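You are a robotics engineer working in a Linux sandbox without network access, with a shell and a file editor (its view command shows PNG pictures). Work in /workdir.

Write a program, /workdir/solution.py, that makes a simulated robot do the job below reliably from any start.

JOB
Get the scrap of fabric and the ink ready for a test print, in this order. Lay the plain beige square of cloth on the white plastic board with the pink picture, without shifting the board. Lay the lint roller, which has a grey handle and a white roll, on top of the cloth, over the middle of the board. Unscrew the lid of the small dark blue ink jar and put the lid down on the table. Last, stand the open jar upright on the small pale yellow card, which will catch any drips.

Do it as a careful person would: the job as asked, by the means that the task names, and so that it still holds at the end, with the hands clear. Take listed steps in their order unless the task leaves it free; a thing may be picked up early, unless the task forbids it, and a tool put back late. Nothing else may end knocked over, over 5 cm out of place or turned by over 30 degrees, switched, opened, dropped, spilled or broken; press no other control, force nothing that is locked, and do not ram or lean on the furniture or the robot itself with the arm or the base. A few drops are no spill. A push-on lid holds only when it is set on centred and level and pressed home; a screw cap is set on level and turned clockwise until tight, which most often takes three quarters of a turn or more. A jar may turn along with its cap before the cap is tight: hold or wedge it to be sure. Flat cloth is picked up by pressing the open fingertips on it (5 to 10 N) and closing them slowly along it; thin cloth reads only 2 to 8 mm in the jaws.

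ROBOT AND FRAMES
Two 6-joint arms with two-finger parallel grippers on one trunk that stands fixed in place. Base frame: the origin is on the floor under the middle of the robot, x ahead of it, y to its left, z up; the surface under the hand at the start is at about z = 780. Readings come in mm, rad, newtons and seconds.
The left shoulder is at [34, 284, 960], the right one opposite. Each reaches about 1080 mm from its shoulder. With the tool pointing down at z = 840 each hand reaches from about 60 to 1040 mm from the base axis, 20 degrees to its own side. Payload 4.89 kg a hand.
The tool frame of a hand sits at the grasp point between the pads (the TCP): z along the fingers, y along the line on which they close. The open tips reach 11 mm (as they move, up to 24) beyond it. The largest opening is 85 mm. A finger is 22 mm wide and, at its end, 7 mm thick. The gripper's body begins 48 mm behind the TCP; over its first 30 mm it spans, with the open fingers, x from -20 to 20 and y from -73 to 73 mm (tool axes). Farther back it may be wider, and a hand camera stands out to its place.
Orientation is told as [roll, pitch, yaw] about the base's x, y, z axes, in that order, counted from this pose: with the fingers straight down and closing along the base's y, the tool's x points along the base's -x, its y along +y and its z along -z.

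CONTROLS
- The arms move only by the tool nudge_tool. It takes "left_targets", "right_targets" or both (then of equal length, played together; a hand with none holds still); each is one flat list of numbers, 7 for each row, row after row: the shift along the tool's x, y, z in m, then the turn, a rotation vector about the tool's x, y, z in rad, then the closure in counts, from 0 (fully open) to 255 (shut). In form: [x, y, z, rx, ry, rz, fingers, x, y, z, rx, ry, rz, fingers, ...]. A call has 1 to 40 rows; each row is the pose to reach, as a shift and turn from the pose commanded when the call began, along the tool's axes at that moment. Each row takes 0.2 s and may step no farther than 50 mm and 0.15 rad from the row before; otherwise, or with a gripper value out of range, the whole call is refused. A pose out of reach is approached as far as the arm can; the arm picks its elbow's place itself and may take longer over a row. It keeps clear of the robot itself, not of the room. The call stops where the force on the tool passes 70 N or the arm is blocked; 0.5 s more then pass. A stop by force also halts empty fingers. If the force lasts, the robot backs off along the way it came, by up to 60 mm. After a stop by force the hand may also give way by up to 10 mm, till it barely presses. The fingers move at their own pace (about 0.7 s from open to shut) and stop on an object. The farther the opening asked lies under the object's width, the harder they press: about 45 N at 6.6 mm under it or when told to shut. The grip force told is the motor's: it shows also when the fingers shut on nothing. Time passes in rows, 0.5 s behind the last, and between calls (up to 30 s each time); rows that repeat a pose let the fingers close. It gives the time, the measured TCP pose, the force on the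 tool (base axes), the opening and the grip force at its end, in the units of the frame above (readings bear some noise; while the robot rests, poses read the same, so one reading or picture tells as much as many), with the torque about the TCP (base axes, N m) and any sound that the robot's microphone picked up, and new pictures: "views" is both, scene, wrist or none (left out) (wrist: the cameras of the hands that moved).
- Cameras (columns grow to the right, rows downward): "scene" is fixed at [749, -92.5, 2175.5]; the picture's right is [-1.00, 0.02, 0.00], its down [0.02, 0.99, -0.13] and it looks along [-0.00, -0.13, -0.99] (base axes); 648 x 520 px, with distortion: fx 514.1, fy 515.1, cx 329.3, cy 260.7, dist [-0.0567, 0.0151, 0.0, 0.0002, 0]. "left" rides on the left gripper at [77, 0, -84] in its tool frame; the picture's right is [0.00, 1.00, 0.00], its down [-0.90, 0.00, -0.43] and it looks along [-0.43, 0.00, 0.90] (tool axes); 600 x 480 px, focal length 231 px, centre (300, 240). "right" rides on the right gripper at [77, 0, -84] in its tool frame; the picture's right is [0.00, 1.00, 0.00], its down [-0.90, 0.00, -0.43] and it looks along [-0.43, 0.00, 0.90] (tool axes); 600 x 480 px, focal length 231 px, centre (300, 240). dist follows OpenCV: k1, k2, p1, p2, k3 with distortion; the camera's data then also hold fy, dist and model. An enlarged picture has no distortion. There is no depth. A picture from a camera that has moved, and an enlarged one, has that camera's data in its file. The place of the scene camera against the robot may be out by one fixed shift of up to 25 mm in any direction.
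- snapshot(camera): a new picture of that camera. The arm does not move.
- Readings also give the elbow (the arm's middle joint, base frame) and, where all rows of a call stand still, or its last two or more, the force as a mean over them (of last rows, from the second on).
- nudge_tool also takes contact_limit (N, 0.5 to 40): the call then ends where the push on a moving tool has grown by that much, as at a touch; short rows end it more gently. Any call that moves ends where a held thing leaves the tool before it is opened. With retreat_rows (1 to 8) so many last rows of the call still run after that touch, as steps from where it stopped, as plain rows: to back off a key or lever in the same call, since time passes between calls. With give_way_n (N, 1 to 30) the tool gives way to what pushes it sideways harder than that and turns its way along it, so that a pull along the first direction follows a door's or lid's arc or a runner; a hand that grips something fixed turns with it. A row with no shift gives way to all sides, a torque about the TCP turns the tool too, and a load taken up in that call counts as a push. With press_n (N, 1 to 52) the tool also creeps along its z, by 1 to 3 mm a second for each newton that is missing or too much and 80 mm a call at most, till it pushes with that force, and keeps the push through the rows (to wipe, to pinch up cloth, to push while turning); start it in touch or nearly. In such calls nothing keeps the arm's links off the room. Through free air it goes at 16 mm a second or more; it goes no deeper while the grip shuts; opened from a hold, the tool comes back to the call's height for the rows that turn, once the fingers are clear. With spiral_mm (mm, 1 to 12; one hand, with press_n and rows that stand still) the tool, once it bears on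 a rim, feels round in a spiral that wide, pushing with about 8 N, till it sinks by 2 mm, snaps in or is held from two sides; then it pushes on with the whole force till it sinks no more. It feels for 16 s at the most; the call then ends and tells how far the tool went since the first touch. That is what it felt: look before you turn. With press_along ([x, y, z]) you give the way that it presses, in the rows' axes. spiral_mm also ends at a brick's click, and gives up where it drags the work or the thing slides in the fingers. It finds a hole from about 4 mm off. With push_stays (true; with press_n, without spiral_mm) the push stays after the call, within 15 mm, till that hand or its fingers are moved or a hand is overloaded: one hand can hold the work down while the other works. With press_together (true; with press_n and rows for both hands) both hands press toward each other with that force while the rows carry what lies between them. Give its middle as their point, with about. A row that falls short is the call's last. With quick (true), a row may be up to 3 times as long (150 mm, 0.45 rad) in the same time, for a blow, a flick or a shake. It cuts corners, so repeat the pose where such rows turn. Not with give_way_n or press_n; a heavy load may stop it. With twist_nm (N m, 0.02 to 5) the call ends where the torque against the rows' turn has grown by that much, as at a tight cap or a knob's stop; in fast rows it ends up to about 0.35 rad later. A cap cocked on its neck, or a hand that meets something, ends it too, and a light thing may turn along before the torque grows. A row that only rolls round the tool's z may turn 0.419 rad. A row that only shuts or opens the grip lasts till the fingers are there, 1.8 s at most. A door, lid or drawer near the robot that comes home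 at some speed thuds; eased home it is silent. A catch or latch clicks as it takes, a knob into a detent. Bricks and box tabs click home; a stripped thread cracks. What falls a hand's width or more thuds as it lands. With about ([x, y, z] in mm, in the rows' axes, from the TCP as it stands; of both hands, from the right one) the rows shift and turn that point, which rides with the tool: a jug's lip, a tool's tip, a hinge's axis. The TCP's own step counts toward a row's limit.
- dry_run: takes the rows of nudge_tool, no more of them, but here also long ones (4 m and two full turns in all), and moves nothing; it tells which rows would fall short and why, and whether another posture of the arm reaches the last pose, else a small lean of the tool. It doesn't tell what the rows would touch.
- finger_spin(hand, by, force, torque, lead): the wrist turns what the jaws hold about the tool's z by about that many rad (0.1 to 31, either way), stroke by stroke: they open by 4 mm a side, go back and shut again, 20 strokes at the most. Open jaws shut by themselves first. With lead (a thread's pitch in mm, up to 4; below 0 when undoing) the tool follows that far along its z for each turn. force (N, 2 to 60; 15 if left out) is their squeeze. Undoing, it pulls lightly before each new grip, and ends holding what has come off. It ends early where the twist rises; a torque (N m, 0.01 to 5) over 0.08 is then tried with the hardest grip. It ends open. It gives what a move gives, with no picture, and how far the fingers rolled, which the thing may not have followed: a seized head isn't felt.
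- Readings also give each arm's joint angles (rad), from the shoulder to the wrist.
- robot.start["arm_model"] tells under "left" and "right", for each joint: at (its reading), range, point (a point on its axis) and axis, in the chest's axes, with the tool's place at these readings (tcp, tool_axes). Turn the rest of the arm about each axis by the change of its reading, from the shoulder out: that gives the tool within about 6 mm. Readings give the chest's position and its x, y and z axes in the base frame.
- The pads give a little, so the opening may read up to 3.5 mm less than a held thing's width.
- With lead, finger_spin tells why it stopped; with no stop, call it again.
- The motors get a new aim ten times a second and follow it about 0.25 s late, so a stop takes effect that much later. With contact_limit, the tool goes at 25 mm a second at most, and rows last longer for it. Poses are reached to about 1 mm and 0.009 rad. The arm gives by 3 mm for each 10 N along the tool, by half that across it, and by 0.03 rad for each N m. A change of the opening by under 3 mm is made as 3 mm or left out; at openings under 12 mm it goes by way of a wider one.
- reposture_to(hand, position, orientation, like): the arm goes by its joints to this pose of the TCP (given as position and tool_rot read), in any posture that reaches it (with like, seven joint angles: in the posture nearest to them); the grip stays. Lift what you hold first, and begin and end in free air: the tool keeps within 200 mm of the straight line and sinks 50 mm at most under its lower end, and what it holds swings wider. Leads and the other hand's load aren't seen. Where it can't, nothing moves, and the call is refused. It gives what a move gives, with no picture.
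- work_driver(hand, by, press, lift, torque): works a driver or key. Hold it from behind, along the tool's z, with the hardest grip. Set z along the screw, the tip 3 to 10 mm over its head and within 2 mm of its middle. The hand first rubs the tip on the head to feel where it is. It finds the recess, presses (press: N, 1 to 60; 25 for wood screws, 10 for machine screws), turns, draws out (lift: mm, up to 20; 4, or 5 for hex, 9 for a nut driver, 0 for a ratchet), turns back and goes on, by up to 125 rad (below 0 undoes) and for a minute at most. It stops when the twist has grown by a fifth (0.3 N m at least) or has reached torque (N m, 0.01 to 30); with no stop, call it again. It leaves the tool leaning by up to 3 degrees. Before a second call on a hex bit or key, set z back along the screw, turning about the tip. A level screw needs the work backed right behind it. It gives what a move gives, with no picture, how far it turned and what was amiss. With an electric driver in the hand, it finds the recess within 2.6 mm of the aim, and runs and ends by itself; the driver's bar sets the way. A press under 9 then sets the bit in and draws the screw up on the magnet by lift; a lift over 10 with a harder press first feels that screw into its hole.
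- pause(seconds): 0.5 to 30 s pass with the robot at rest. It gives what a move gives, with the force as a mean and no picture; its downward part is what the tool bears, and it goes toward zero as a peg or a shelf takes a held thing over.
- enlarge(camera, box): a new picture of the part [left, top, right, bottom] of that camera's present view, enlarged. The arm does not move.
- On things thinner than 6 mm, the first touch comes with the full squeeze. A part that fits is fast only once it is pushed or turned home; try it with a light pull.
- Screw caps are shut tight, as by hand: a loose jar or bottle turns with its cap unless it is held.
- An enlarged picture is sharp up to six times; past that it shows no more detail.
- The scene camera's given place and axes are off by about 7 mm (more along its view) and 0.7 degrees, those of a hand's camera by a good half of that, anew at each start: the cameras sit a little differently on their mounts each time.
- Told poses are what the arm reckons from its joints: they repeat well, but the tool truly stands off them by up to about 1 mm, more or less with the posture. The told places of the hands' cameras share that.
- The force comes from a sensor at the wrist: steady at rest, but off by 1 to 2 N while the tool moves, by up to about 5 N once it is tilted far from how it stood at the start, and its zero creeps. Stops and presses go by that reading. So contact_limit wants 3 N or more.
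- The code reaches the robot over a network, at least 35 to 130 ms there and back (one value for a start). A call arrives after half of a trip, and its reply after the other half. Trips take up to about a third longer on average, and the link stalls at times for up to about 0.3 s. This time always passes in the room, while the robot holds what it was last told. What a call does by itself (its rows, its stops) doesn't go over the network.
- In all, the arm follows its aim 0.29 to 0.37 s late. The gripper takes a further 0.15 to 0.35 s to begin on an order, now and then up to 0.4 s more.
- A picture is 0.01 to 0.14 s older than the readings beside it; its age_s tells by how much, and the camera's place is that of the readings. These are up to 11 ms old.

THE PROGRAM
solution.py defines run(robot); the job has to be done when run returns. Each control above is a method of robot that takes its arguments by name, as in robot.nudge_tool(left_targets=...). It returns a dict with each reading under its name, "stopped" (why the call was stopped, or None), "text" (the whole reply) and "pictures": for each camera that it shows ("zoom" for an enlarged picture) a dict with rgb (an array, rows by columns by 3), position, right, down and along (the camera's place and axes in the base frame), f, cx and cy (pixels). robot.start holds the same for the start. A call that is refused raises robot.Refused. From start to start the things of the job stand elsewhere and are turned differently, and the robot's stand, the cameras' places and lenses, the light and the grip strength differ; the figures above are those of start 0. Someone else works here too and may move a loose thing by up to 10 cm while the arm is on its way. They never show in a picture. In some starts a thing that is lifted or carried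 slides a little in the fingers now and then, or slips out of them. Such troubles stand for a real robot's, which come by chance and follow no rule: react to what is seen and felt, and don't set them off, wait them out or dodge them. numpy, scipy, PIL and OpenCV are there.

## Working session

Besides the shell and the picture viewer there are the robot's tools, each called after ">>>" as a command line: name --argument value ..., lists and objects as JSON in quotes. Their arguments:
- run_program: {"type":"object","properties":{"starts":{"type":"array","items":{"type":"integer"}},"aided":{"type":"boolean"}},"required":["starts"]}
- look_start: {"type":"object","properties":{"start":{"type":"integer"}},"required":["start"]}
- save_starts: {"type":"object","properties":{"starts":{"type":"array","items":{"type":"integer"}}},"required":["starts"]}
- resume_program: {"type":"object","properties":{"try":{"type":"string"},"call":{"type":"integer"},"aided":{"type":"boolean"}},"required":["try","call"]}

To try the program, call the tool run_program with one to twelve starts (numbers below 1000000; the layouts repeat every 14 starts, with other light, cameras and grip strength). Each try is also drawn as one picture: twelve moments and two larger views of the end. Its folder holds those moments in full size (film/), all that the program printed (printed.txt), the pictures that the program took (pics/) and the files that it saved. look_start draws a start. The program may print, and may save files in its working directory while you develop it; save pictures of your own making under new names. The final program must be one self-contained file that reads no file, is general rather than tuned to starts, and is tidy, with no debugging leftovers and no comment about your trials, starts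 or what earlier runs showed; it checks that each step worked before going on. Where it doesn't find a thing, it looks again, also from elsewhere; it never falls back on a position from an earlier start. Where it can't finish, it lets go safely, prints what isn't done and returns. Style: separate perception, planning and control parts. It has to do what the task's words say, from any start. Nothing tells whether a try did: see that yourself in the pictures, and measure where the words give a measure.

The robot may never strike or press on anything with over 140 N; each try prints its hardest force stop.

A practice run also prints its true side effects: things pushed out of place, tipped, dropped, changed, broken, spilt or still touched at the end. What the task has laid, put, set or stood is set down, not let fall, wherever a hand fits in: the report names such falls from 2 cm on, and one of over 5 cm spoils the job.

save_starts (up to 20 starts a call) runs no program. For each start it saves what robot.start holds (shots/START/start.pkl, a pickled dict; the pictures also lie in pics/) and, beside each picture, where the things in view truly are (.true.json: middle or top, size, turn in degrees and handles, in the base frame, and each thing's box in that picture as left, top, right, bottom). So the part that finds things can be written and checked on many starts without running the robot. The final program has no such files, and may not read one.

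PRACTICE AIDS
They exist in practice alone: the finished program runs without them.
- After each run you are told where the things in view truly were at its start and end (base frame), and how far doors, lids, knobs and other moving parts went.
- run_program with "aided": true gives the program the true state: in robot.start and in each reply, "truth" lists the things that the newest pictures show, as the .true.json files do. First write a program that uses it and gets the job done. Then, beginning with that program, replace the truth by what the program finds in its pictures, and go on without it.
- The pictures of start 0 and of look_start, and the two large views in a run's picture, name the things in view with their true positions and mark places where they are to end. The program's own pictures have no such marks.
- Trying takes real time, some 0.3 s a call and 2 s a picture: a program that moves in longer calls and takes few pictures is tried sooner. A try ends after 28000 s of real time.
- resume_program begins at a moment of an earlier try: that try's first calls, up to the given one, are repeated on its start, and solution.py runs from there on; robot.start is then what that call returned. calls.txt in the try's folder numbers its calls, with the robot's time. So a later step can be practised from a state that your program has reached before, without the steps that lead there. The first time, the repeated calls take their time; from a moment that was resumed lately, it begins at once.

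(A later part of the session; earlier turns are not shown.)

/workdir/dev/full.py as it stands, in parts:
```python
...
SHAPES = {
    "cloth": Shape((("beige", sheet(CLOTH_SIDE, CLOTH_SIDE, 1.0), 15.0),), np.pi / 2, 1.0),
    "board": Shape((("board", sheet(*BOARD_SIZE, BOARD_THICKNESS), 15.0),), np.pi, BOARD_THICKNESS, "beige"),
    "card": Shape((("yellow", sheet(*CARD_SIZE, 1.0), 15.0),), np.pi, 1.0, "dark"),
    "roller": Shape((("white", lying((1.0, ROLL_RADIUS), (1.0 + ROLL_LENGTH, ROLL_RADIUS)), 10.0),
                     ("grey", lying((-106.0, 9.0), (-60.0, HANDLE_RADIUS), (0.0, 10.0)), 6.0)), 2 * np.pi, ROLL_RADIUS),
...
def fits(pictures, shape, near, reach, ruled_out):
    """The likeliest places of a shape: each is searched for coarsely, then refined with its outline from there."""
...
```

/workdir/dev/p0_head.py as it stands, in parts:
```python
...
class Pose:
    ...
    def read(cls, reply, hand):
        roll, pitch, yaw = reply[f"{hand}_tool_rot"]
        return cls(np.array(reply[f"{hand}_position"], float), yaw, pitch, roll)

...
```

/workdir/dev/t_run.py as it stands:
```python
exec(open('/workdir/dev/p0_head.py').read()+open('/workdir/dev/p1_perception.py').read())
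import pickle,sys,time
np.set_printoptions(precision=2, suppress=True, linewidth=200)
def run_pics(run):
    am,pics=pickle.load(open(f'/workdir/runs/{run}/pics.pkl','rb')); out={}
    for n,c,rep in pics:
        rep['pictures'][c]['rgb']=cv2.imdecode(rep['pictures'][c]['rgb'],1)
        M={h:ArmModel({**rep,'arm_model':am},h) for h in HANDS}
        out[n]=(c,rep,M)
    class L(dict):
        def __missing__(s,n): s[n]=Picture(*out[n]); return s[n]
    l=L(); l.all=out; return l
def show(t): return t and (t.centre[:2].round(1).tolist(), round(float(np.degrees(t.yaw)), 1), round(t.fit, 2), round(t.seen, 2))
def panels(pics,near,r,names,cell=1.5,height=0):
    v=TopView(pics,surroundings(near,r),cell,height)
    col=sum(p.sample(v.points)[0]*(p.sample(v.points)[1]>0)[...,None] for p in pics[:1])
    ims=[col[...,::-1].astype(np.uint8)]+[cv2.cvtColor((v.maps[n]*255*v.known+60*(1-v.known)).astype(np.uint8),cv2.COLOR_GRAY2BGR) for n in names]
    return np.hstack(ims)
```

```bash
cd /workdir; sed -n '20,200p' runs/011_start0/log.txt | cut -c1-300; sed -n '38,56p' runs/011_start3/log.txt | cut -c1-300
```

```text
12 t=29.9 lay_cloth/pinch_cloth/reach_in {'contact_limit': 6.0} |l [656.8, 275.5, 808.0] rpy[0, 0, -91] F[-0.1, -0.1, 0.2] w50.5 g0.2 |r [655.2, 39.5, 808.0] rpy[0, 0, -91] F[0.2, 0.3, 0.2] w50.5 g0.1 
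13 t=31.6 lay_cloth/pinch_cloth/set_jaws {'press_n': 7.0} |l [656.9, 275.3, 801.6] rpy[0, 0, -91] F[-0.9, 0.3, 9.3] w50.5 g1.2 |r [655.2, 39.7, 802.6] rpy[0, 0, -91] F[-1.1, -0.5, 7.8] w50.5 g1.5 
14 t=35.5 lay_cloth/pinch_cloth/set_jaws {'press_n': 7.0} |l [658.1, 275.3, 804.9] rpy[0, 0, -90] F[1.0, -0.2, 6.2] w2.3 g44.7 |r [655.7, 40.4, 806.0] rpy[0, 0, -91] F[1.7, 2.0, 7.2] w2.3 g45.1 
15 t=36.9 lay_cloth/pinch_cloth/carry_cloth  |l [651.7, 273.1, 828.7] rpy[0, 0, -91] F[-0.1, 0.1, -0.4] w2.3 g45.0 |r [648.7, 41.3, 828.6] rpy[0, 0, -90] F[0.4, 0.4, -0.4] w2.3 g45.3 
16 t=40.3 _run_code/lay_cloth/carry_cloth  |l [539.9, 275.4, 1062.6] rpy[0, 0, -91] F[-0.4, -0.1, -0.4] w2.3 g44.5 |r [538.3, 42.9, 1062.9] rpy[0, 0, -90] F[0.2, -0.4, -1.1] w2.3 g44.7 
17 t=48.3 _run_code/lay_cloth/carry_cloth  |l [375.6, -209.4, 1062.3] rpy[0, 0, -77] F[0.3, -0.3, 0.5] w2.3 g44.9 |r [427.2, -433.8, 1061.4] rpy[0, 0, -77] F[0.4, 0.5, 0.6] w2.3 g44.6 
18 snap left confirm/take/picture
19 snap right confirm/take/picture
      find board ['left', 'right'] ([565.5, -280.5], 13.4, 0.73, 0.88) ('TRUE', [565.0, -284.0, 781.0], -77.0, 0, None)
20 t=53.6 _run_code/lay_cloth/carry_cloth  |l [618.4, -148.4, 834.3] rpy[0, 0, -76] F[-0.4, 0.3, 0.1] w2.3 g45.0 |r [673.3, -375.4, 834.3] rpy[0, 0, -76] F[0.2, 0.1, 0.2] w2.3 g44.6 
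21 t=56.0 _run_code/lay_cloth/carry_cloth  |l [614.2, -152.3, 807.4] rpy[0, 0, -76] F[0.2, -0.3, 0.8] w2.3 g45.0 |r [667.0, -377.2, 807.7] rpy[0, 0, -76] F[0.2, -0.1, 1.8] w2.3 g44.7 
22 t=58.4 _run_code/lay_cloth/spread_and_release  |l [637.8, -146.4, 804.8] rpy[0, 0, -77] F[-0.2, -0.2, 0.4] w50.2 g0.1 |r [691.5, -371.4, 804.9] rpy[0, 0, -77] F[-0.5, -0.2, 0.8] w50.5 g0.0 
23 t=60.0 _run_code/lay_cloth/spread_and_release  |l [638.1, -146.7, 854.8] rpy[0, 0, -77] F[-0.1, 0.1, 0.0] w50.2 g0.0 |r [691.8, -371.5, 854.5] rpy[0, 0, -77] F[0.0, 0.1, 0.1] w50.5 g0.1 
24 t=65.0 look_at/park/travel  |l [399.1, 599.4, 1021.3] rpy[0, 0, 0] F[0.1, -0.5, -0.1] w84.8 g0.1 
25 t=69.4 _close_look/look_at/travel  |r [591.8, -273.0, 1163.4] rpy[0, 0, 15] F[0.4, -0.2, 0.4] w85.1 g0.2 
26 snap right look_at/take/picture
      find board ['right'] ([560.7, -283.3], 13.4, 0.88, 0.31) ('TRUE', [565.0, -284.0, 781.0], -77.0, 0, None)
27 t=71.0 _close_look/look_at/travel  |r [587.7, -276.1, 1163.1] rpy[0, 0, 15] F[0.4, 0.5, 0.1] w85.1 g0.1 
28 snap right look_at/take/picture
      find cloth ['right'] ([551.8, -284.2], 11.6, 0.83, 1.0) ('TRUE', [559.0, -283.0, 783.0], None, None, 1.0)
29 t=72.4 _close_look/look_at/travel  |r [587.7, -276.1, 1163.2] rpy[0, 0, 15] F[0.4, 0.4, 0.2] w85.1 g0.1 
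30 snap right look_at/take/picture
      find board ['right'] ([559.8, -282.2], 13.4, 0.88, 0.31) ('TRUE', [565.0, -284.0, 781.0], -77.0, 0, None)
31 t=76.2 _close_look/look_at/travel  |r [951.9, -237.7, 1015.2] rpy[0, -20, 12] F[-0.2, 1.3, 0.5] w85.1 g0.1 
32 snap right look_at/take/picture
      find roller ['right'] ([988.3, -228.7], -166.6, 0.79, 1.0) ('TRUE', [997.0, -229.0, 806.0], -167.0, 0, None)
33 t=80.0 lay_roller/pick_up/travel  |r [981.2, -230.2, 902.5] rpy[0, -20, 13] F[0.3, 1.1, 0.2] w62.4 g0.0 
34 snap right confirm/take/picture
      find roller ['right'] ([988.2, -228.9], -166.6, 0.81, 1.0) ('TRUE', [997.0, -229.0, 806.0], -167.0, 0, None)
35 t=82.3 _run_code/lay_roller/pick_up  |r [991.2, -228.0, 874.3] rpy[0, -20, 14] F[0.3, 1.4, 0.4] w62.4 g0.0 
36 t=86.0 lay_roller/pick_up/reach_in {'contact_limit': 6.0} |r [1014.4, -223.3, 807.7] rpy[0, -20, 13] F[0.2, 0.6, 0.1] w62.4 g0.1 
37 t=87.7 pick_up/grip/set_jaws  |r [1014.4, -223.4, 807.6] rpy[0, -20, 13] F[0.3, 0.0, 0.3] w24.4 g44.4 
38 t=89.1 _run_code/lay_roller/carry  |r [1014.5, -223.0, 825.7] rpy[0, -20, 13] F[0.2, 0.8, -1.0] w24.4 g44.5 
39 t=94.3 _run_code/lay_roller/carry  |r [597.9, -272.3, 831.3] rpy[0, -20, 13] F[0.1, 1.5, -1.5] w24.4 g45.2 
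40 t=97.3 lay_roller/carry/touch_down {'contact_limit': 4.0} |r [598.4, -272.5, 809.4] rpy[0, -19, 13] F[-0.5, 0.8, 1.1] w24.4 g44.5 ["stopped in row 11 (right hand): the force on the tool changed by as much as was asked; the commanded pose now lies on the row's line, as far along as the tool got"]
41 t=99.3 carry/release/set_jaws  |r [598.3, -272.6, 809.5] rpy[0, -20, 13] F[-0.1, 1.1, 0.2] w52.5 g0.1 
42 t=100.9 lay_roller/carry/release  |r [564.6, -280.5, 903.6] rpy[0, -20, 13] F[-0.2, 1.0, -0.1] w52.5 g0.0 
43 t=102.9 _close_look/look_at/travel  |r [586.1, -275.3, 1163.2] rpy[0, 0, 16] F[-0.2, 0.6, -0.2] w85.1 g0.0 
44 snap right look_at/take/picture
      find board ['right'] ([559.0, -283.0], 13.4, 0.59, 0.42) ('TRUE', [565.0, -284.0, 781.0], -77.0, 0, None)
45 t=105.8 _close_look/look_at/travel  |r [614.3, -265.9, 1014.4] rpy[0, 0, 16] F[-0.5, 0.4, 0.7] w85.1 g0.0 
46 snap right look_at/take/picture
      find roller ['right'] ([569.4, -275.9], -166.6, 0.78, 1.0) ('TRUE', [580.0, -276.0, 808.0], -167.0, 0, None)
47 t=109.8 _close_look/look_at/travel  |r [800.9, 10.7, 999.4] rpy[0, -10, 30] F[0.2, 0.1, -0.2] w85.1 g0.1 
48 snap right look_at/take/picture
      find jar ['right'] ([788.3, 3.6], 0.0, 0.8, 1.0) ('TRUE', [794.0, 4.0, 819.0], -90.0, 0, None)
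49 t=113.0 take_lid_off/look_at/travel  |r [571.8, 187.5, 1093.9] rpy[0, 0, 50] F[0.6, 0.1, 0.3] w85.1 g0.1 
50 snap right look_at/take/picture
51 t=116.5 move_jar/pick_up/travel  |r [788.6, 3.3, 930.7] rpy[0, 0, 0] F[-0.7, 0.2, 0.5] w85.1 g0.1 
52 snap right confirm/take/picture
      find jar ['right'] ([789.7, 5.7], 0.0, 0.79, 1.0) ('TRUE', [794.0, 4.0, 819.0], -90.0, 0, None)
53 t=117.7 take_lid_off/move_jar/pick_up  |r [790.4, 6.8, 900.5] rpy[0, 0, 0] F[-0.3, 0.0, 0.5] w85.1 g0.0 
54 t=121.3 move_jar/pick_up/reach_in {'contact_limit': 6.0} |r [790.3, 5.8, 829.8] rpy[0, 0, 0] F[0.5, 0.3, 0.4] w85.1 g0.0 
55 t=123.6 pick_up/grip/set_jaws  |r [790.3, 5.6, 829.9] rpy[0, 0, 0] F[0.5, 0.1, 0.4] w61.7 g44.5 
56 t=125.0 take_lid_off/move_jar/carry  |r [790.0, 5.5, 847.4] rpy[0, 0, 0] F[-0.2, 0.1, -2.2] w61.7 g44.1 
57 t=128.4 take_lid_off/move_jar/carry  |r [577.7, 132.4, 847.9] rpy[1, 0, -10] F[0.2, 0.6, -2.0] w61.7 g44.3 
58 t=131.1 move_jar/carry/touch_down {'contact_limit': 4.0} |r [577.8, 132.4, 830.0] rpy[0, 0, -10] F[-0.4, 1.0, -1.3] w61.7 g44.3 ["stopped in row 11 (right hand): the force on the tool changed by as much as was asked; the commanded pose now lies on the row's line, as far along as the tool got"]
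59 t=133.3 carry/release/set_jaws  |r [577.9, 132.5, 830.2] rpy[1, 0, -10] F[-0.4, 0.9, 0.3] w85.1 g0.0 
60 t=134.9 move_jar/carry/release  |r [577.7, 131.6, 929.8] rpy[1, 0, -10] F[-0.4, 0.0, -0.2] w85.1 g0.0 
61 t=139.1 take_lid_off/hold_jar/travel  |r [567.1, 73.0, 970.6] rpy[0, 0, 80] F[0.1, 0.4, 0.1] w85.1 g0.0 
62 t=144.5 take_lid_off/hold_jar/travel  |l [595.7, 232.8, 939.1] rpy[0, 75, 80] F[1.5, 1.0, 0.8] w84.8 g0.1 
63 t=146.5 _run_code/take_lid_off/hold_jar  |l [588.3, 194.2, 832.5] rpy[0, 75, 80] F[2.0, 0.4, 0.9] w84.8 g0.0 
64 snap right confirm/take/picture
      find jar ['right'] ([577.5, 128.2], 0.0, 0.73, 0.48) ('TRUE', [582.0, 132.0, 819.0], -100.0, 0, None)
65 t=150.2 take_lid_off/hold_jar/reach_in {'contact_limit': 8.0} |l [579.1, 137.8, 816.9] rpy[0, 75, 81] F[1.9, 1.0, 0.4] w84.8 g0.1 
66 t=152.4 hold_jar/grip/set_jaws  |l [579.2, 138.0, 817.0] rpy[0, 75, 81] F[1.1, 0.9, 4.5] w61.7 g44.5 
67 t=154.6 _run_code/take_lid_off/unscrew  |r [577.0, 131.3, 891.7] rpy[0, 0, 50] F[-0.1, 0.1, 0.1] w67.3 g0.2 
68 t=156.4 take_lid_off/unscrew/reach_in {'contact_limit': 6.0} |r [577.6, 131.2, 867.1] rpy[0, 0, 50] F[-0.2, 0.2, 0.2] w67.3 g0.0 
69 t=158.7 unscrew/grip/set_jaws  |r [577.9, 131.2, 867.6] rpy[0, 0, 50] F[0.1, -2.4, 0.6] w51.5 g44.7 
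70 t=161.3 _run_code/take_lid_off/unscrew  |r [578.8, 131.3, 868.1] rpy[0, 0, 110] F[5.1, -1.9, 1.4] w51.5 g44.1 
71 t=164.2 take_lid_off/unscrew/set_jaws  |r [578.8, 131.1, 868.2] rpy[0, 0, 110] F[0.0, 0.2, -0.2] w66.7 g0.1 
72 t=166.8 _run_code/take_lid_off/unscrew  |r [576.2, 132.2, 866.7] rpy[0, 0, 50] F[-0.3, 0.3, -0.1] w66.7 g0.1 
73 t=168.8 unscrew/grip/set_jaws  |r [577.6, 131.2, 867.6] rpy[0, 0, 50] F[1.8, -2.8, 1.9] w52.5 g44.7 
74 t=171.4 _run_code/take_lid_off/unscrew  |r [578.3, 131.4, 868.2] rpy[0, 0, 110] F[6.9, -4.1, 1.2] w52.5 g44.4 
75 t=173.7 take_lid_off/unscrew/set_jaws  |r [578.5, 131.1, 868.3] rpy[0, 0, 110] F[-0.1, 0.0, -0.6] w67.3 g0.0 
76 t=176.3 _run_code/take_lid_off/unscrew  |r [575.3, 133.1, 866.8] rpy[1, 0, 50] F[0.0, 0.0, 0.1] w67.3 g0.0 
77 t=178.6 unscrew/grip/set_jaws  |r [577.2, 131.8, 868.2] rpy[0, 0, 50] F[3.3, -5.0, 3.7] w52.1 g44.3 
78 t=181.2 _run_code/take_lid_off/unscrew  |r [578.6, 131.6, 868.9] rpy[0, 0, 110] F[7.1, -4.0, 3.3] w52.1 g44.7 
79 t=183.1 take_lid_off/unscrew/lid_comes_away {'contact_limit': 9.0} |r [578.1, 131.6, 868.9] rpy[0, 0, 110] F[0.2, 0.5, -0.3] w52.1 g44.3 ["stopped in row 6 (right hand): the force on the tool changed by as much as was asked; the commanded pose now lies on the row's line, as far along as the tool 
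80 t=184.1 take_lid_off/unscrew/lid_comes_away  |r [578.2, 131.6, 868.9] rpy[0, 0, 110] F[-1.7, -0.9, 8.1] w52.1 g44.4 
81 t=186.1 take_lid_off/unscrew/set_jaws  |r [578.2, 131.6, 868.9] rpy[0, 0, 110] F[-0.3, 0.3, 0.2] w66.7 g0.2 
82 t=188.7 _run_code/take_lid_off/unscrew  |r [577.3, 131.6, 865.1] rpy[0, 0, 50] F[0.3, 0.7, -0.3] w66.7 g0.1 
83 t=191.0 unscrew/grip/set_jaws  |r [577.0, 132.0, 865.3] rpy[0, 0, 50] F[-0.8, 1.0, 2.0] w51.5 g44.6 
84 t=193.6 _run_code/take_lid_off/unscrew  |r [577.7, 131.6, 866.3] rpy[0, 0, 110] F[1.1, 1.5, -5.7] w51.5 g45.2 
85 t=195.7 take_lid_off/unscrew/lid_comes_away {'contact_limit': 9.0} |r [578.1, 131.9, 868.3] rpy[0, 0, 110] F[-0.1, 0.1, -2.8] w51.5 g44.6 ["stopped in row 6 (right hand): the force on the tool changed by as much as was asked; the commanded pose now lies on the row's line, as far along as the tool
86 t=196.7 take_lid_off/unscrew/lid_comes_away  |r [578.3, 131.8, 866.7] rpy[0, 0, 110] F[-2.6, -1.1, 6.5] w51.5 g44.2 
87 t=198.1 take_lid_off/unscrew/set_jaws  |r [578.2, 131.7, 864.1] rpy[0, 0, 110] F[0.4, 0.2, 0.5] w67.3 g0.0 
88 t=200.7 _run_code/take_lid_off/unscrew  |r [577.6, 131.9, 869.2] rpy[0, 0, 50] F[0.5, 0.1, 0.0] w67.3 g0.0 
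89 t=202.8 unscrew/grip/set_jaws  |r [577.3, 131.9, 869.3] rpy[0, 0, 50] F[0.3, 1.3, 0.4] w52.5 g44.8 
90 t=205.4 _run_code/take_lid_off/unscrew  |r [577.8, 131.4, 869.7] rpy[0, 0, 110] F[0.2, 1.1, -0.2] w52.5 g44.6 
91 t=207.4 take_lid_off/unscrew/lid_comes_away {'contact_limit': 9.0} |r [577.8, 131.8, 874.4] rpy[0, 0, 110] F[0.6, 0.1, -0.3] w52.5 g44.6 
92 t=208.8 _run_code/take_lid_off/put_lid_down  |r [578.0, 131.5, 890.7] rpy[0, 0, 110] F[0.0, 0.5, 0.4] w52.5 g44.1 
93 t=212.1 _run_code/take_lid_off/put_lid_down  |r [489.5, 64.1, 814.5] rpy[0, 1, 110] F[0.4, 0.5, 0.2] w52.5 g44.5 
94 t=214.4 take_lid_off/put_lid_down/touch_down {'contact_limit': 4.0} |r [489.7, 65.1, 801.2] rpy[0, 1, 110] F[0.7, 0.5, 0.5] w52.5 g44.5 ["stopped in row 8 (right hand): the force on the tool changed by as much as was asked; the commanded pose now lies on the row's line, as far along as the tool g
95 t=216.4 put_lid_down/release/set_jaws  |r [489.8, 65.1, 801.2] rpy[0, 1, 110] F[0.4, 0.4, 0.2] w71.0 g0.0 
96 t=217.9 take_lid_off/put_lid_down/release  |r [489.3, 65.2, 900.9] rpy[0, 1, 110] F[0.3, 0.6, -0.2] w71.0 g0.0 
97 t=220.0 put_lid_down/release/set_jaws  |l [578.2, 138.6, 819.1] rpy[-1, 75, 80] F[1.5, 0.4, 0.1] w84.8 g0.1 
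98 t=221.8 take_lid_off/put_lid_down/release  |l [593.9, 234.1, 845.6] rpy[-1, 75, 80] F[1.6, 0.0, 0.4] w84.8 g0.1 
99 t=226.6 look_at/park/travel  |r [401.4, -680.1, 1019.0] rpy[0, 0, 0] F[0.5, 0.6, -0.2] w84.8 g0.1 
100 t=233.6 _close_look/look_at/travel  |l [617.3, 109.8, 994.6] rpy[0, 0, -29] F[-0.5, 0.2, 0.0] w84.8 g0.1 
101 snap left look_at/take/picture
      find jar ['left'] ([576.6, 136.0], 0.0, 0.65, 1.0) ('TRUE', [578.0, 133.0, 819.0], -102.0, 0, None)
102 t=235.7 _close_look/look_at/travel  |l [525.1, 36.3, 993.5] rpy[0, 0, -40] F[0.4, 0.0, -0.3] w84.8 g0.2 
103 snap left look_at/take/picture
      find lid ['left'] ([490.0, 66.9], 0.0, 0.77, 1.0) ('TRUE', [489.0, 65.0, 787.0], -163.0, 0, None)
104 t=238.9 _close_look/look_at/travel  |l [829.7, 176.1, 1038.1] rpy[0, -10, -18] F[-0.1, -0.4, 0.2] w84.8 g0.0 
105 snap left look_at/take/picture
      find card ['left'] ([833.0, 168.9], -32.4, 0.85, 1.0) ('TRUE', [835.0, 167.0, 781.0], 149.0, 0, None)
106 t=241.8 _close_look/look_at/travel  |l [616.8, 113.7, 993.3] rpy[0, 0, -29] F[0.3, -0.2, 0.3] w84.8 g0.1 
107 snap left look_at/take/picture
      find jar ['left'] ([575.6, 135.7], 0.0, 0.64, 1.0) ('TRUE', [578.0, 133.0, 819.0], -102.0, 0, None)
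108 t=244.7 move_jar/pick_up/travel  |l [575.5, 135.5, 930.1] rpy[0, 0, 0] F[-0.2, -0.1, 0.6] w84.8 g0.1 
109 snap left confirm/take/picture
      find jar ['left'] ([570.7, 136.1], 0.0, 0.64, 1.0) ('TRUE', [578.0, 133.0, 819.0], -102.0, 0, None)
110 t=246.0 stand_jar_on_card/move_jar/pick_up  |l [570.4, 136.6, 900.6] rpy[0, 0, 0] F[-0.2, -0.1, 0.6] w84.8 g0.0 
111 t=249.7 move_jar/pick_up/reach_in {'contact_limit': 6.0} |l [570.7, 136.4, 829.7] rpy[0, 0, 0] F[-0.2, 0.3, 0.5] w84.8 g0.0 
112 t=252.0 pick_up/grip/set_jaws  |l [570.6, 136.1, 829.9] rpy[0, 0, 0] F[-0.2, -0.5, 0.3] w60.1 g45.1 
113 t=253.4 stand_jar_on_card/move_jar/carry  |l [571.4, 136.0, 848.1] rpy[0, 0, 0] F[-0.4, -0.1, -2.2] w60.1 g44.9 
114 t=257.0 stand_jar_on_card/move_jar/carry  |l [832.7, 168.6, 848.4] rpy[0, 0, 0] F[-0.4, 0.1, -2.4] w60.1 g44.4 
115 t=259.7 move_jar/carry/touch_down {'contact_limit': 4.0} |l [832.5, 168.4, 831.2] rpy[0, 0, 0] F[-0.1, -0.3, -1.4] w60.1 g44.6 ["stopped in row 10 (left hand): the force on the tool changed by as much as was asked; the commanded pose now lies on the row's line, as far along as the tool got"]
116 t=261.6 carry/release/set_jaws  |l [832.6, 168.5, 831.5] rpy[0, 0, 0] F[-0.2, -0.1, 0.2] w85.1 g0.2 
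117 t=263.5 move_jar/carry/release  |l [832.3, 168.6, 931.1] rpy[0, 0, 0] F[-0.4, -0.7, -0.3] w85.1 g0.0 
118 t=265.9 _close_look/look_at/travel  |l [829.6, 169.6, 1037.7] rpy[0, -10, -18] F[0.3, -0.1, -0.4] w85.1 g0.1 
119 snap left look_at/take/picture
      find card ['left'] None ('TRUE', [835.0, 167.0, 781.0], 149.0, 0, None)
120 t=270.7 overview/park/travel  |l [399.5, 599.0, 1019.7] rpy[0, 0, 0] F[0.4, -1.0, 0.2] w85.1 g0.1 
121 snap scene overview/take/picture
      find card ['scene'] None ('TRUE', [835.0, 167.0, 781.0], 149.0, 0, None)
      find card ['scene'] None ('TRUE', [835.0, 167.0, 781.0], 149.0, 0, None)
122 t=275.8 _guesses/look_at/travel  |r [579.7, -324.4, 1144.1] rpy[0, 0, 10] F[0.1, -0.2, 0.1] w84.8 g0.1 
123 snap right look_at/take/picture
      find card ['right'] None ('TRUE', [835.0, 167.0, 781.0], 149.0, 0, None)
124 t=279.4 _guesses/look_at/travel  |r [572.4, -32.5, 1142.5] rpy[0, 0, 37] F[0.2, -0.2, 0.0] w84.8 g0.1 
125 snap right look_at/take/picture
      find card ['right'] None ('TRUE', [835.0, 167.0, 781.0], 149.0, 0, None)
126 t=282.5 _guesses/look_at/travel  |r [529.2, 203.2, 1141.9] rpy[0, -10, 53] F[0.4, 0.5, -0.4] w84.8 g0.1 
127 snap right look_at/take/picture
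      find card ['right'] None ('TRUE', [835.0, 167.0, 781.0], 149.0, 0, None)
128 t=287.1 _guesses/look_at/travel  |r [865.5, -334.7, 1142.2] rpy[0, -10, 6] F[0.7, 0.4, -0.5] w84.8 g0.0 
129 snap right look_at/take/picture
      find card ['right'] None ('TRUE', [835.0, 167.0, 781.0], 149.0, 0, None)
130 t=290.0 _guesses/look_at/travel  |r [812.1, -88.2, 1131.9] rpy[0, -20, 24] F[0.9, 0.5, 0.2] w84.8 g0.1 
131 snap right look_at/take/picture
      find card ['right'] None ('TRUE', [835.0, 167.0, 781.0], 149.0, 0, None)
132 t=293.0 _guesses/look_at/travel  |r [775.9, 134.9, 1110.7] rpy[0, -30, 38] F[1.3, 1.2, -1.6] w84.8 g0.0 
133 snap right look_at/take/picture
      find card ['right'] None ('TRUE', [835.0, 167.0, 781.0], 149.0, 0, None)
134 t=294.8 _close_look/look_at/travel  |r [794.1, 139.5, 1032.9] rpy[0, -20, 38] F[0.8, 0.6, -0.3] w84.8 g0.1 
135 snap right look_at/take/picture
      find card ['right'] None ('TRUE', [835.0, 167.0, 781.0], 149.0, 0, None)
136 t=300.7 overview/park/travel  |r [398.6, -678.4, 1020.2] rpy[0, 0, 0] F[0.5, -0.1, -0.1] w84.8 g0.1 
137 snap scene overview/take/picture
      find card ['scene'] None ('TRUE', [835.0, 167.0, 781.0], 149.0, 0, None)
      find card ['scene'] None ('TRUE', [835.0, 167.0, 781.0], 149.0, 0, None)
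138 t=306.2 _guesses/look_at/travel  |r [580.9, -325.3, 1142.3] rpy[0, 0, 10] F[0.1, 0.0, -0.4] w84.8 g0.1 
139 snap right look_at/take/picture
      find card ['right'] None ('TRUE', [835.0, 167.0, 781.0], 149.0, 0, None)
140 t=309.7 _guesses/look_at/travel  |r [572.7, -31.8, 1143.4] rpy[0, 0, 37] F[0.0, -0.1, -0.3] w84.8 g0.0 
141 snap right look_at/take/picture
      find card ['right'] None ('TRUE', [835.0, 167.0, 781.0], 149.0, 0, None)
142 t=312.6 _guesses/look_at/travel  |r [529.5, 202.9, 1142.5] rpy[0, -10, 53] F[0.2, 0.9, -0.7] w84.8 g0.1 
143 snap right look_at/take/picture
      find card ['right'] None ('TRUE', [835.0, 167.0, 781.0], 149.0, 0, None)
144 t=317.3 _guesses/look_at/travel  |r [866.8, -334.2, 1142.7] rpy[0, -10, 6] F[0.4, 0.7, 0.5] w84.8 g0.1 
145 snap right look_at/take/picture
      find card ['right'] None ('TRUE', [835.0, 167.0, 781.0], 149.0, 0, None)
146 t=320.1 _guesses/look_at/travel  |r [812.5, -87.8, 1132.3] rpy[0, -20, 24] F[0.6, 0.7, -0.2] w84.8 g0.0 
147 snap right look_at/take/picture
      find card ['right'] None ('TRUE', [835.0, 167.0, 781.0], 149.0, 0, None)
148 t=322.9 _guesses/look_at/travel  |r [776.9, 134.5, 1109.2] rpy[0, -30, 37] F[0.4, 1.0, -0.7] w84.8 g0.0 
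149 snap right look_at/take/picture
      find card ['right'] None ('TRUE', [835.0, 167.0, 781.0], 149.0, 0, None)
150 t=324.6 _close_look/look_at/travel  |r [795.1, 139.6, 1033.5] rpy[0, -21, 38] F[0.6, 1.7, -1.0] w84.8 g0.1 
151 snap right look_at/take/picture
      find card ['right'] None ('TRUE', [835.0, 167.0, 781.0], 149.0, 0, None)
152 t=330.5 overview/park/travel  |r [399.1, -678.6, 1022.8] rpy[0, 0, 0] F[0.2, -0.1, 0.0] w84.8 g0.0 
153 snap scene overview/take/picture
      find card ['scene'] None ('TRUE', [835.0, 167.0, 781.0], 149.0, 0, None)
      find card ['scene'] None ('TRUE', [835.0, 167.0, 781.0], 149.0, 0, None)
154 t=335.9 _guesses/look_at/travel  |r [579.7, -325.1, 1144.3] rpy[0, 0, 10] F[0.2, 0.2, -0.5] w84.8 g0.1 
155 snap right look_at/take/picture
28 snap right look_at/take/picture
      find cloth ['right'] ([563.8, -180.2], 3.2, 0.68, 1.0) ('TRUE', [570.0, -175.0, 785.0], None, None, 0.93)
29 t=80.5 _close_look/look_at/travel  |r [587.9, -156.9, 1163.3] rpy[0, 0, 27] F[-0.7, 0.1, 0.0] w85.2 g0.0 
30 snap right look_at/take/picture
      find board ['right'] ([561.8, -170.2], -0.8, 0.89, 0.36) ('TRUE', [560.0, -162.0, 781.0], -91.0, 0, None)
31 t=84.7 _close_look/look_at/travel  |r [991.8, -152.8, 1003.7] rpy[0, -30, 16] F[-0.4, 0.5, 0.1] w85.2 g0.1 
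32 snap right look_at/take/picture
      find roller ['right'] ([1068.5, -140.2], 153.2, 0.82, 1.0) ('TRUE', [1072.0, -136.0, 806.0], 153.0, 0, None)
33 t=89.5 lay_roller/pick_up/travel  |r [911.8, -145.5, 959.6] rpy[0, -1, 71] F[-0.1, -0.1, 0.5] w85.2 g0.2 ['right hand out of reach, approached as far as the arm can: row 14 (row 14: joint 3 at its end (1 is at the shoulder); short by 3.0 mm and 0.087 rad)']
34 snap right confirm/take/picture
      find roller ['right'] ([1073.7, -136.2], 152.6, 0.81, 0.79) ('TRUE', [1072.0, -136.0, 806.0], 153.0, 0, None)
35 t=93.9 _run_code/lay_roller/pick_up  |r [911.8, -145.2, 957.2] rpy[0, -1, 72] F[0.1, 0.0, 0.5] w85.2 g0.0 ['right hand out of reach, approached as far as the arm can: row 1 (row 1: joint 3 at its end (1 is at the shoulder); short by 6.0 mm and 0.07 rad)']
36 t=95.0 lay_roller/pick_up/reach_in {'contact_limit': 6.0} |r [911.7, -144.9, 955.5] rpy[-1, 0, 73] F[0.0, 0.1, 0.4] w85.2 g0.0 ['right hand out of reach, approached as far as the arm can: row 1 (row 1: joint 3 at its end (1 is at the shoulder); short by 4.0 mm and 0.035 rad)']
37 t=96.9 pick_up/grip/set_jaws  |r [911.4, -145.0, 955.6] rpy[-1, 0, 73] F[-0.3, -0.4, 0.2] w0.0 g42.0 
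38 t=99.2 let_go/release/set_jaws  |r [911.4, -144.9, 955.6] rpy[-1, 0, 73] F[-0.3, -0.4, 0.3] w49.7 g0.0 
39 t=100.1 _run_code/let_go/release  |r [910.3, -145.7, 964.3] rpy[-1, -1, 73] F[-0.3, -0.4, 0.3] w49.7 g0.1 ['right hand out of reach, approached as far as the arm can: row 1 (row 1: joint 3 at its end (1 is at the shoulder); short by 16.0 mm and 0.0 rad)']
40 t=103.0 _close_look/look_at/travel  |r [585.7, -158.0, 1162.9] rpy[0, 0, 27] F[-0.7, -0.2, -0.3] w85.2 g0.1 
41 snap right look_at/take/picture
      find board ['right'] ([561.0, -169.0], -0.8, 0.87, 0.37) ('TRUE', [560.0, -162.0, 781.0], -91.0, 0, None)
```

View /workdir/runs/011_start0/film.png

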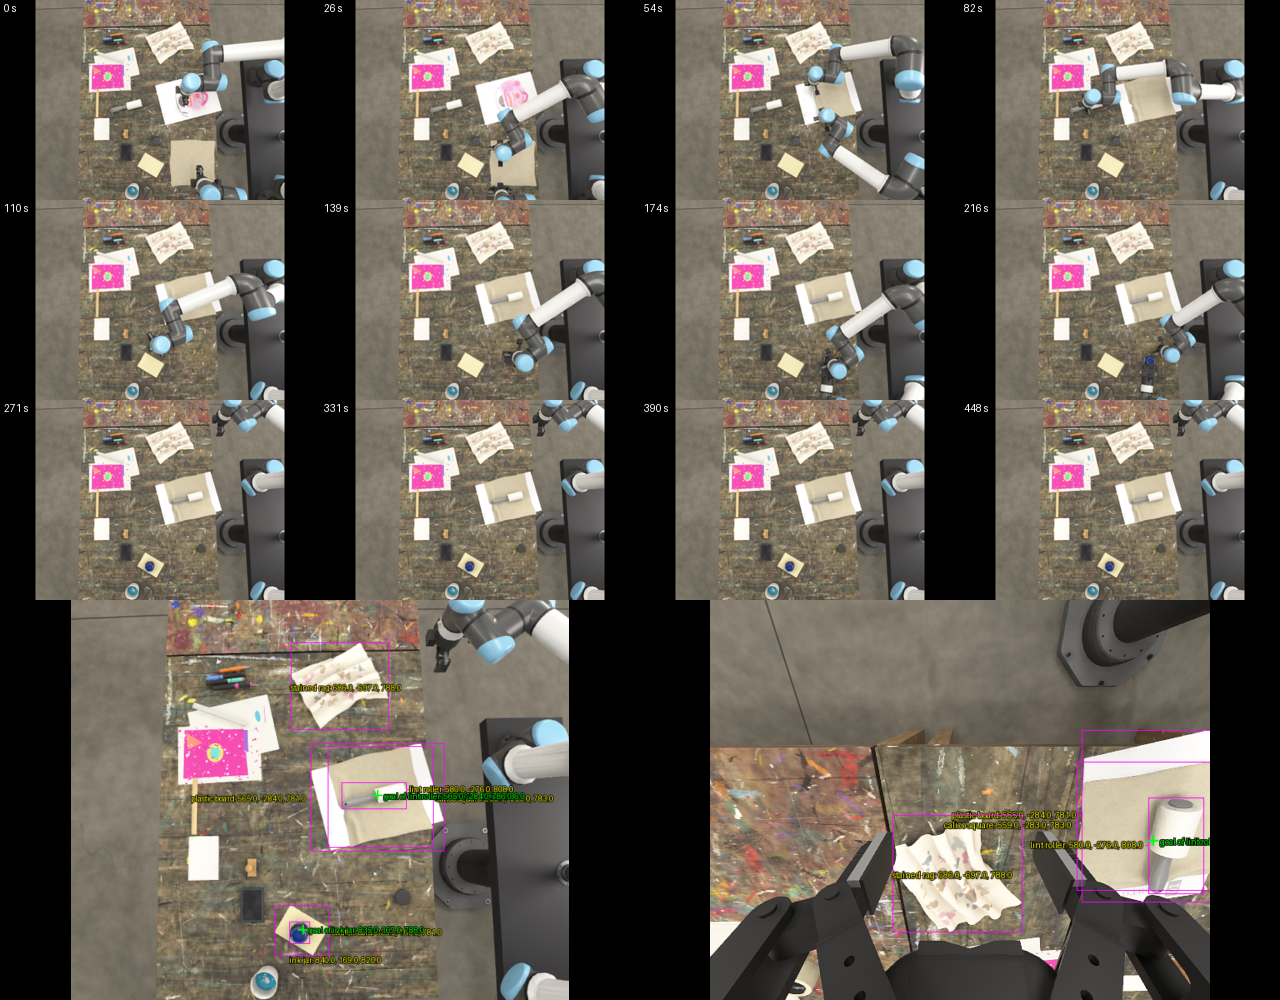

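```bash
cd /workdir && sed -n '10,37p' runs/011_start3/log.txt | cut -c1-260; ls runs/011_start3/pics | grep png | head -12; cat > /tmp/a.py <<'EOF'
exec(open('/workdir/dev/t_run.py').read())
P=run_pics('011_start0'); Q=run_pics('011_start3')
C=np.array([835,167,0.])
for n in (119,121):
    print([show(t) for t in fits([P[n]],SHAPES['card'],C,130.,[])])
im=np.vstack([panels([P[119]],C,150,['yellow','dark','ink'],1.0),panels([P[121]],C,150,['yellow','dark','ink'],1.0)])
cv2.imwrite('/workdir/tmp/m2.png',im)
ims=[Q.all[n][1]['pictures'][Q.all[n][0]]['rgb'][...,::-1] for n in (9,10,18,19,26,28)]
cv2.imwrite('/workdir/tmp/m.png',np.vstack([np.hstack(ims[:3]),np.hstack(ims[3:])]))
EOF
python3 /tmp/a.py
```

```text
      find board ['right'] ([562.3, -169.7], -0.8, 0.92, 0.99) ('TRUE', [560.0, -162.0, 781.0], -91.0, 0, None)
5 t=17.2 look_at/park/travel  |r [401.5, -680.5, 1020.4] rpy[0, 0, 0] F[-0.7, 0.3, 0.0] w85.2 g0.0 
6 t=20.1 _close_look/look_at/travel  |l [571.2, 254.7, 1164.0] rpy[0, 0, -18] F[1.1, 0.9, 0.7] w85.2 g0.0 
7 snap left look_at/take/picture
      find cloth ['left'] ([549.0, 261.0], -2.4, 0.86, 1.0) ('TRUE', [551.0, 259.0, 781.0], None, None, 1.0)
8 t=26.4 lay_cloth/pinch_cloth/travel  |l [661.7, 377.0, 902.1] rpy[0, 0, -92] F[0.3, 0.6, 0.3] w50.4 g0.0 |r [651.1, 136.8, 904.8] rpy[0, 0, -92] F[-0.6, 0.1, 0.9] w50.4 g0.0 
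9 snap left confirm/take/picture
10 snap right confirm/take/picture
      find cloth ['left', 'right'] ([546.5, 260.5], -3.4, 0.9, 0.95) ('TRUE', [551.0, 259.0, 781.0], None, None, 1.0)
11 t=28.0 _run_code/lay_cloth/pinch_cloth  |l [655.9, 378.5, 831.5] rpy[0, 0, -92] F[0.9, 0.2, 1.4] w50.4 g0.1 |r [647.7, 140.9, 831.6] rpy[0, 0, -92] F[0.3, 0.2, 0.8] w50.4 g0.1 
12 t=29.7 lay_cloth/pinch_cloth/reach_in {'contact_limit': 6.0} |l [657.1, 378.0, 808.1] rpy[0, 0, -92] F[1.5, 0.2, 0.6] w50.4 g0.1 |r [647.7, 139.2, 808.1] rpy[0, 0, -92] F[-0.2, 0.5, 0.4] w50.4 g0.1 
13 t=31.4 lay_cloth/pinch_cloth/set_jaws {'press_n': 7.0} |l [657.6, 378.0, 802.4] rpy[0, 0, -92] F[-0.9, 0.7, 7.1] w50.4 g1.5 |r [648.1, 139.4, 802.4] rpy[0, 0, -92] F[-1.5, -1.2, 8.4] w50.4 g0.9 
14 t=46.3 lay_cloth/pinch_cloth/set_jaws {'press_n': 7.0} |l [658.2, 377.6, 805.6] rpy[0, 0, -92] F[1.0, -1.5, 6.8] w2.3 g52.9 |r [647.8, 140.1, 806.9] rpy[0, 0, -92] F[-0.7, 2.2, 7.0] w2.3 g21.2 
15 t=47.7 lay_cloth/pinch_cloth/carry_cloth  |l [650.3, 377.0, 828.2] rpy[0, 0, -92] F[1.5, 0.8, 0.2] w2.3 g53.1 |r [642.5, 141.6, 828.0] rpy[0, 0, -92] F[-0.6, -0.2, 0.0] w2.3 g22.2 
16 t=51.0 _run_code/lay_cloth/carry_cloth  |l [540.4, 380.9, 1063.3] rpy[0, 0, -92] F[1.1, 0.8, -0.2] w2.3 g52.6 |r [531.6, 147.6, 1063.9] rpy[0, 0, -92] F[-0.4, -0.1, -0.2] w2.3 g21.5 
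17 t=56.3 _run_code/lay_cloth/carry_cloth  |l [400.9, -50.3, 1062.2] rpy[0, 0, -91] F[0.6, 0.4, 0.4] w2.3 g52.9 |r [398.5, -285.3, 1063.7] rpy[0, 0, -90] F[-0.5, 0.7, 0.2] w2.3 g21.5 
18 snap left confirm/take/picture
19 snap right confirm/take/picture
      find board ['left', 'right'] ([555.5, -158.5], -0.8, 0.63, 0.93) ('TRUE', [560.0, -162.0, 781.0], -91.0, 0, None)
20 t=61.5 _run_code/lay_cloth/carry_cloth  |l [652.3, -52.1, 835.5] rpy[0, 0, -91] F[0.4, 0.1, 0.6] w2.3 g53.4 |r [649.1, -289.6, 834.9] rpy[0, 0, -91] F[-1.2, 0.0, 0.0] w2.3 g21.8 
21 t=64.0 _run_code/lay_cloth/carry_cloth  |l [646.5, -54.0, 807.6] rpy[0, 0, -91] F[0.7, 0.7, 2.8] w2.3 g52.6 |r [644.2, -287.5, 809.6] rpy[0, 0, -91] F[-0.9, -0.1, 4.6] w2.3 g21.9 
22 t=66.3 _run_code/lay_cloth/spread_and_release  |l [671.2, -53.9, 804.4] rpy[0, 0, -91] F[0.2, 0.2, 1.4] w50.1 g0.0 |r [667.6, -288.8, 804.6] rpy[0, 0, -91] F[-2.6, 0.2, 6.3] w50.4 g2.0 
23 t=67.8 _run_code/lay_cloth/spread_and_release  |l [671.3, -54.0, 853.8] rpy[0, 0, -91] F[1.6, 0.2, 0.5] w50.1 g0.1 |r [667.3, -289.0, 852.2] rpy[0, 0, -91] F[-0.9, -0.1, 0.0] w50.1 g0.0 
24 t=72.7 look_at/park/travel  |l [400.7, 599.8, 1021.1] rpy[0, 0, 0] F[0.7, 0.5, 1.4] w84.8 g0.0 
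25 t=77.6 _close_look/look_at/travel  |r [580.1, -144.2, 1162.9] rpy[0, 0, 28] F[-0.7, -0.1, -0.4] w85.2 g0.1 
26 snap right look_at/take/picture
      find board ['right'] ([562.7, -169.3], -0.8, 0.89, 0.36) ('TRUE', [560.0, -162.0, 781.0], -91.0, 0, None)
27 t=79.1 _close_look/look_at/travel  |r [587.8, -157.2, 1164.4] rpy[0, 0, 27] F[-0.9, 0.3, -0.7] w85.2 g0.0 
000_left.png
000_right.png
000_scene.png
002_scene.png
005_right.png
009_left.png
012_left.png
013_right.png
024_left.png
025_right.png
035_right.png
037_right.png
[([832.7, 168.8], -32.4, 0.2, 0.74)]
[([832.7, 173.9], -31.6, 0.44, 0.79)]
```

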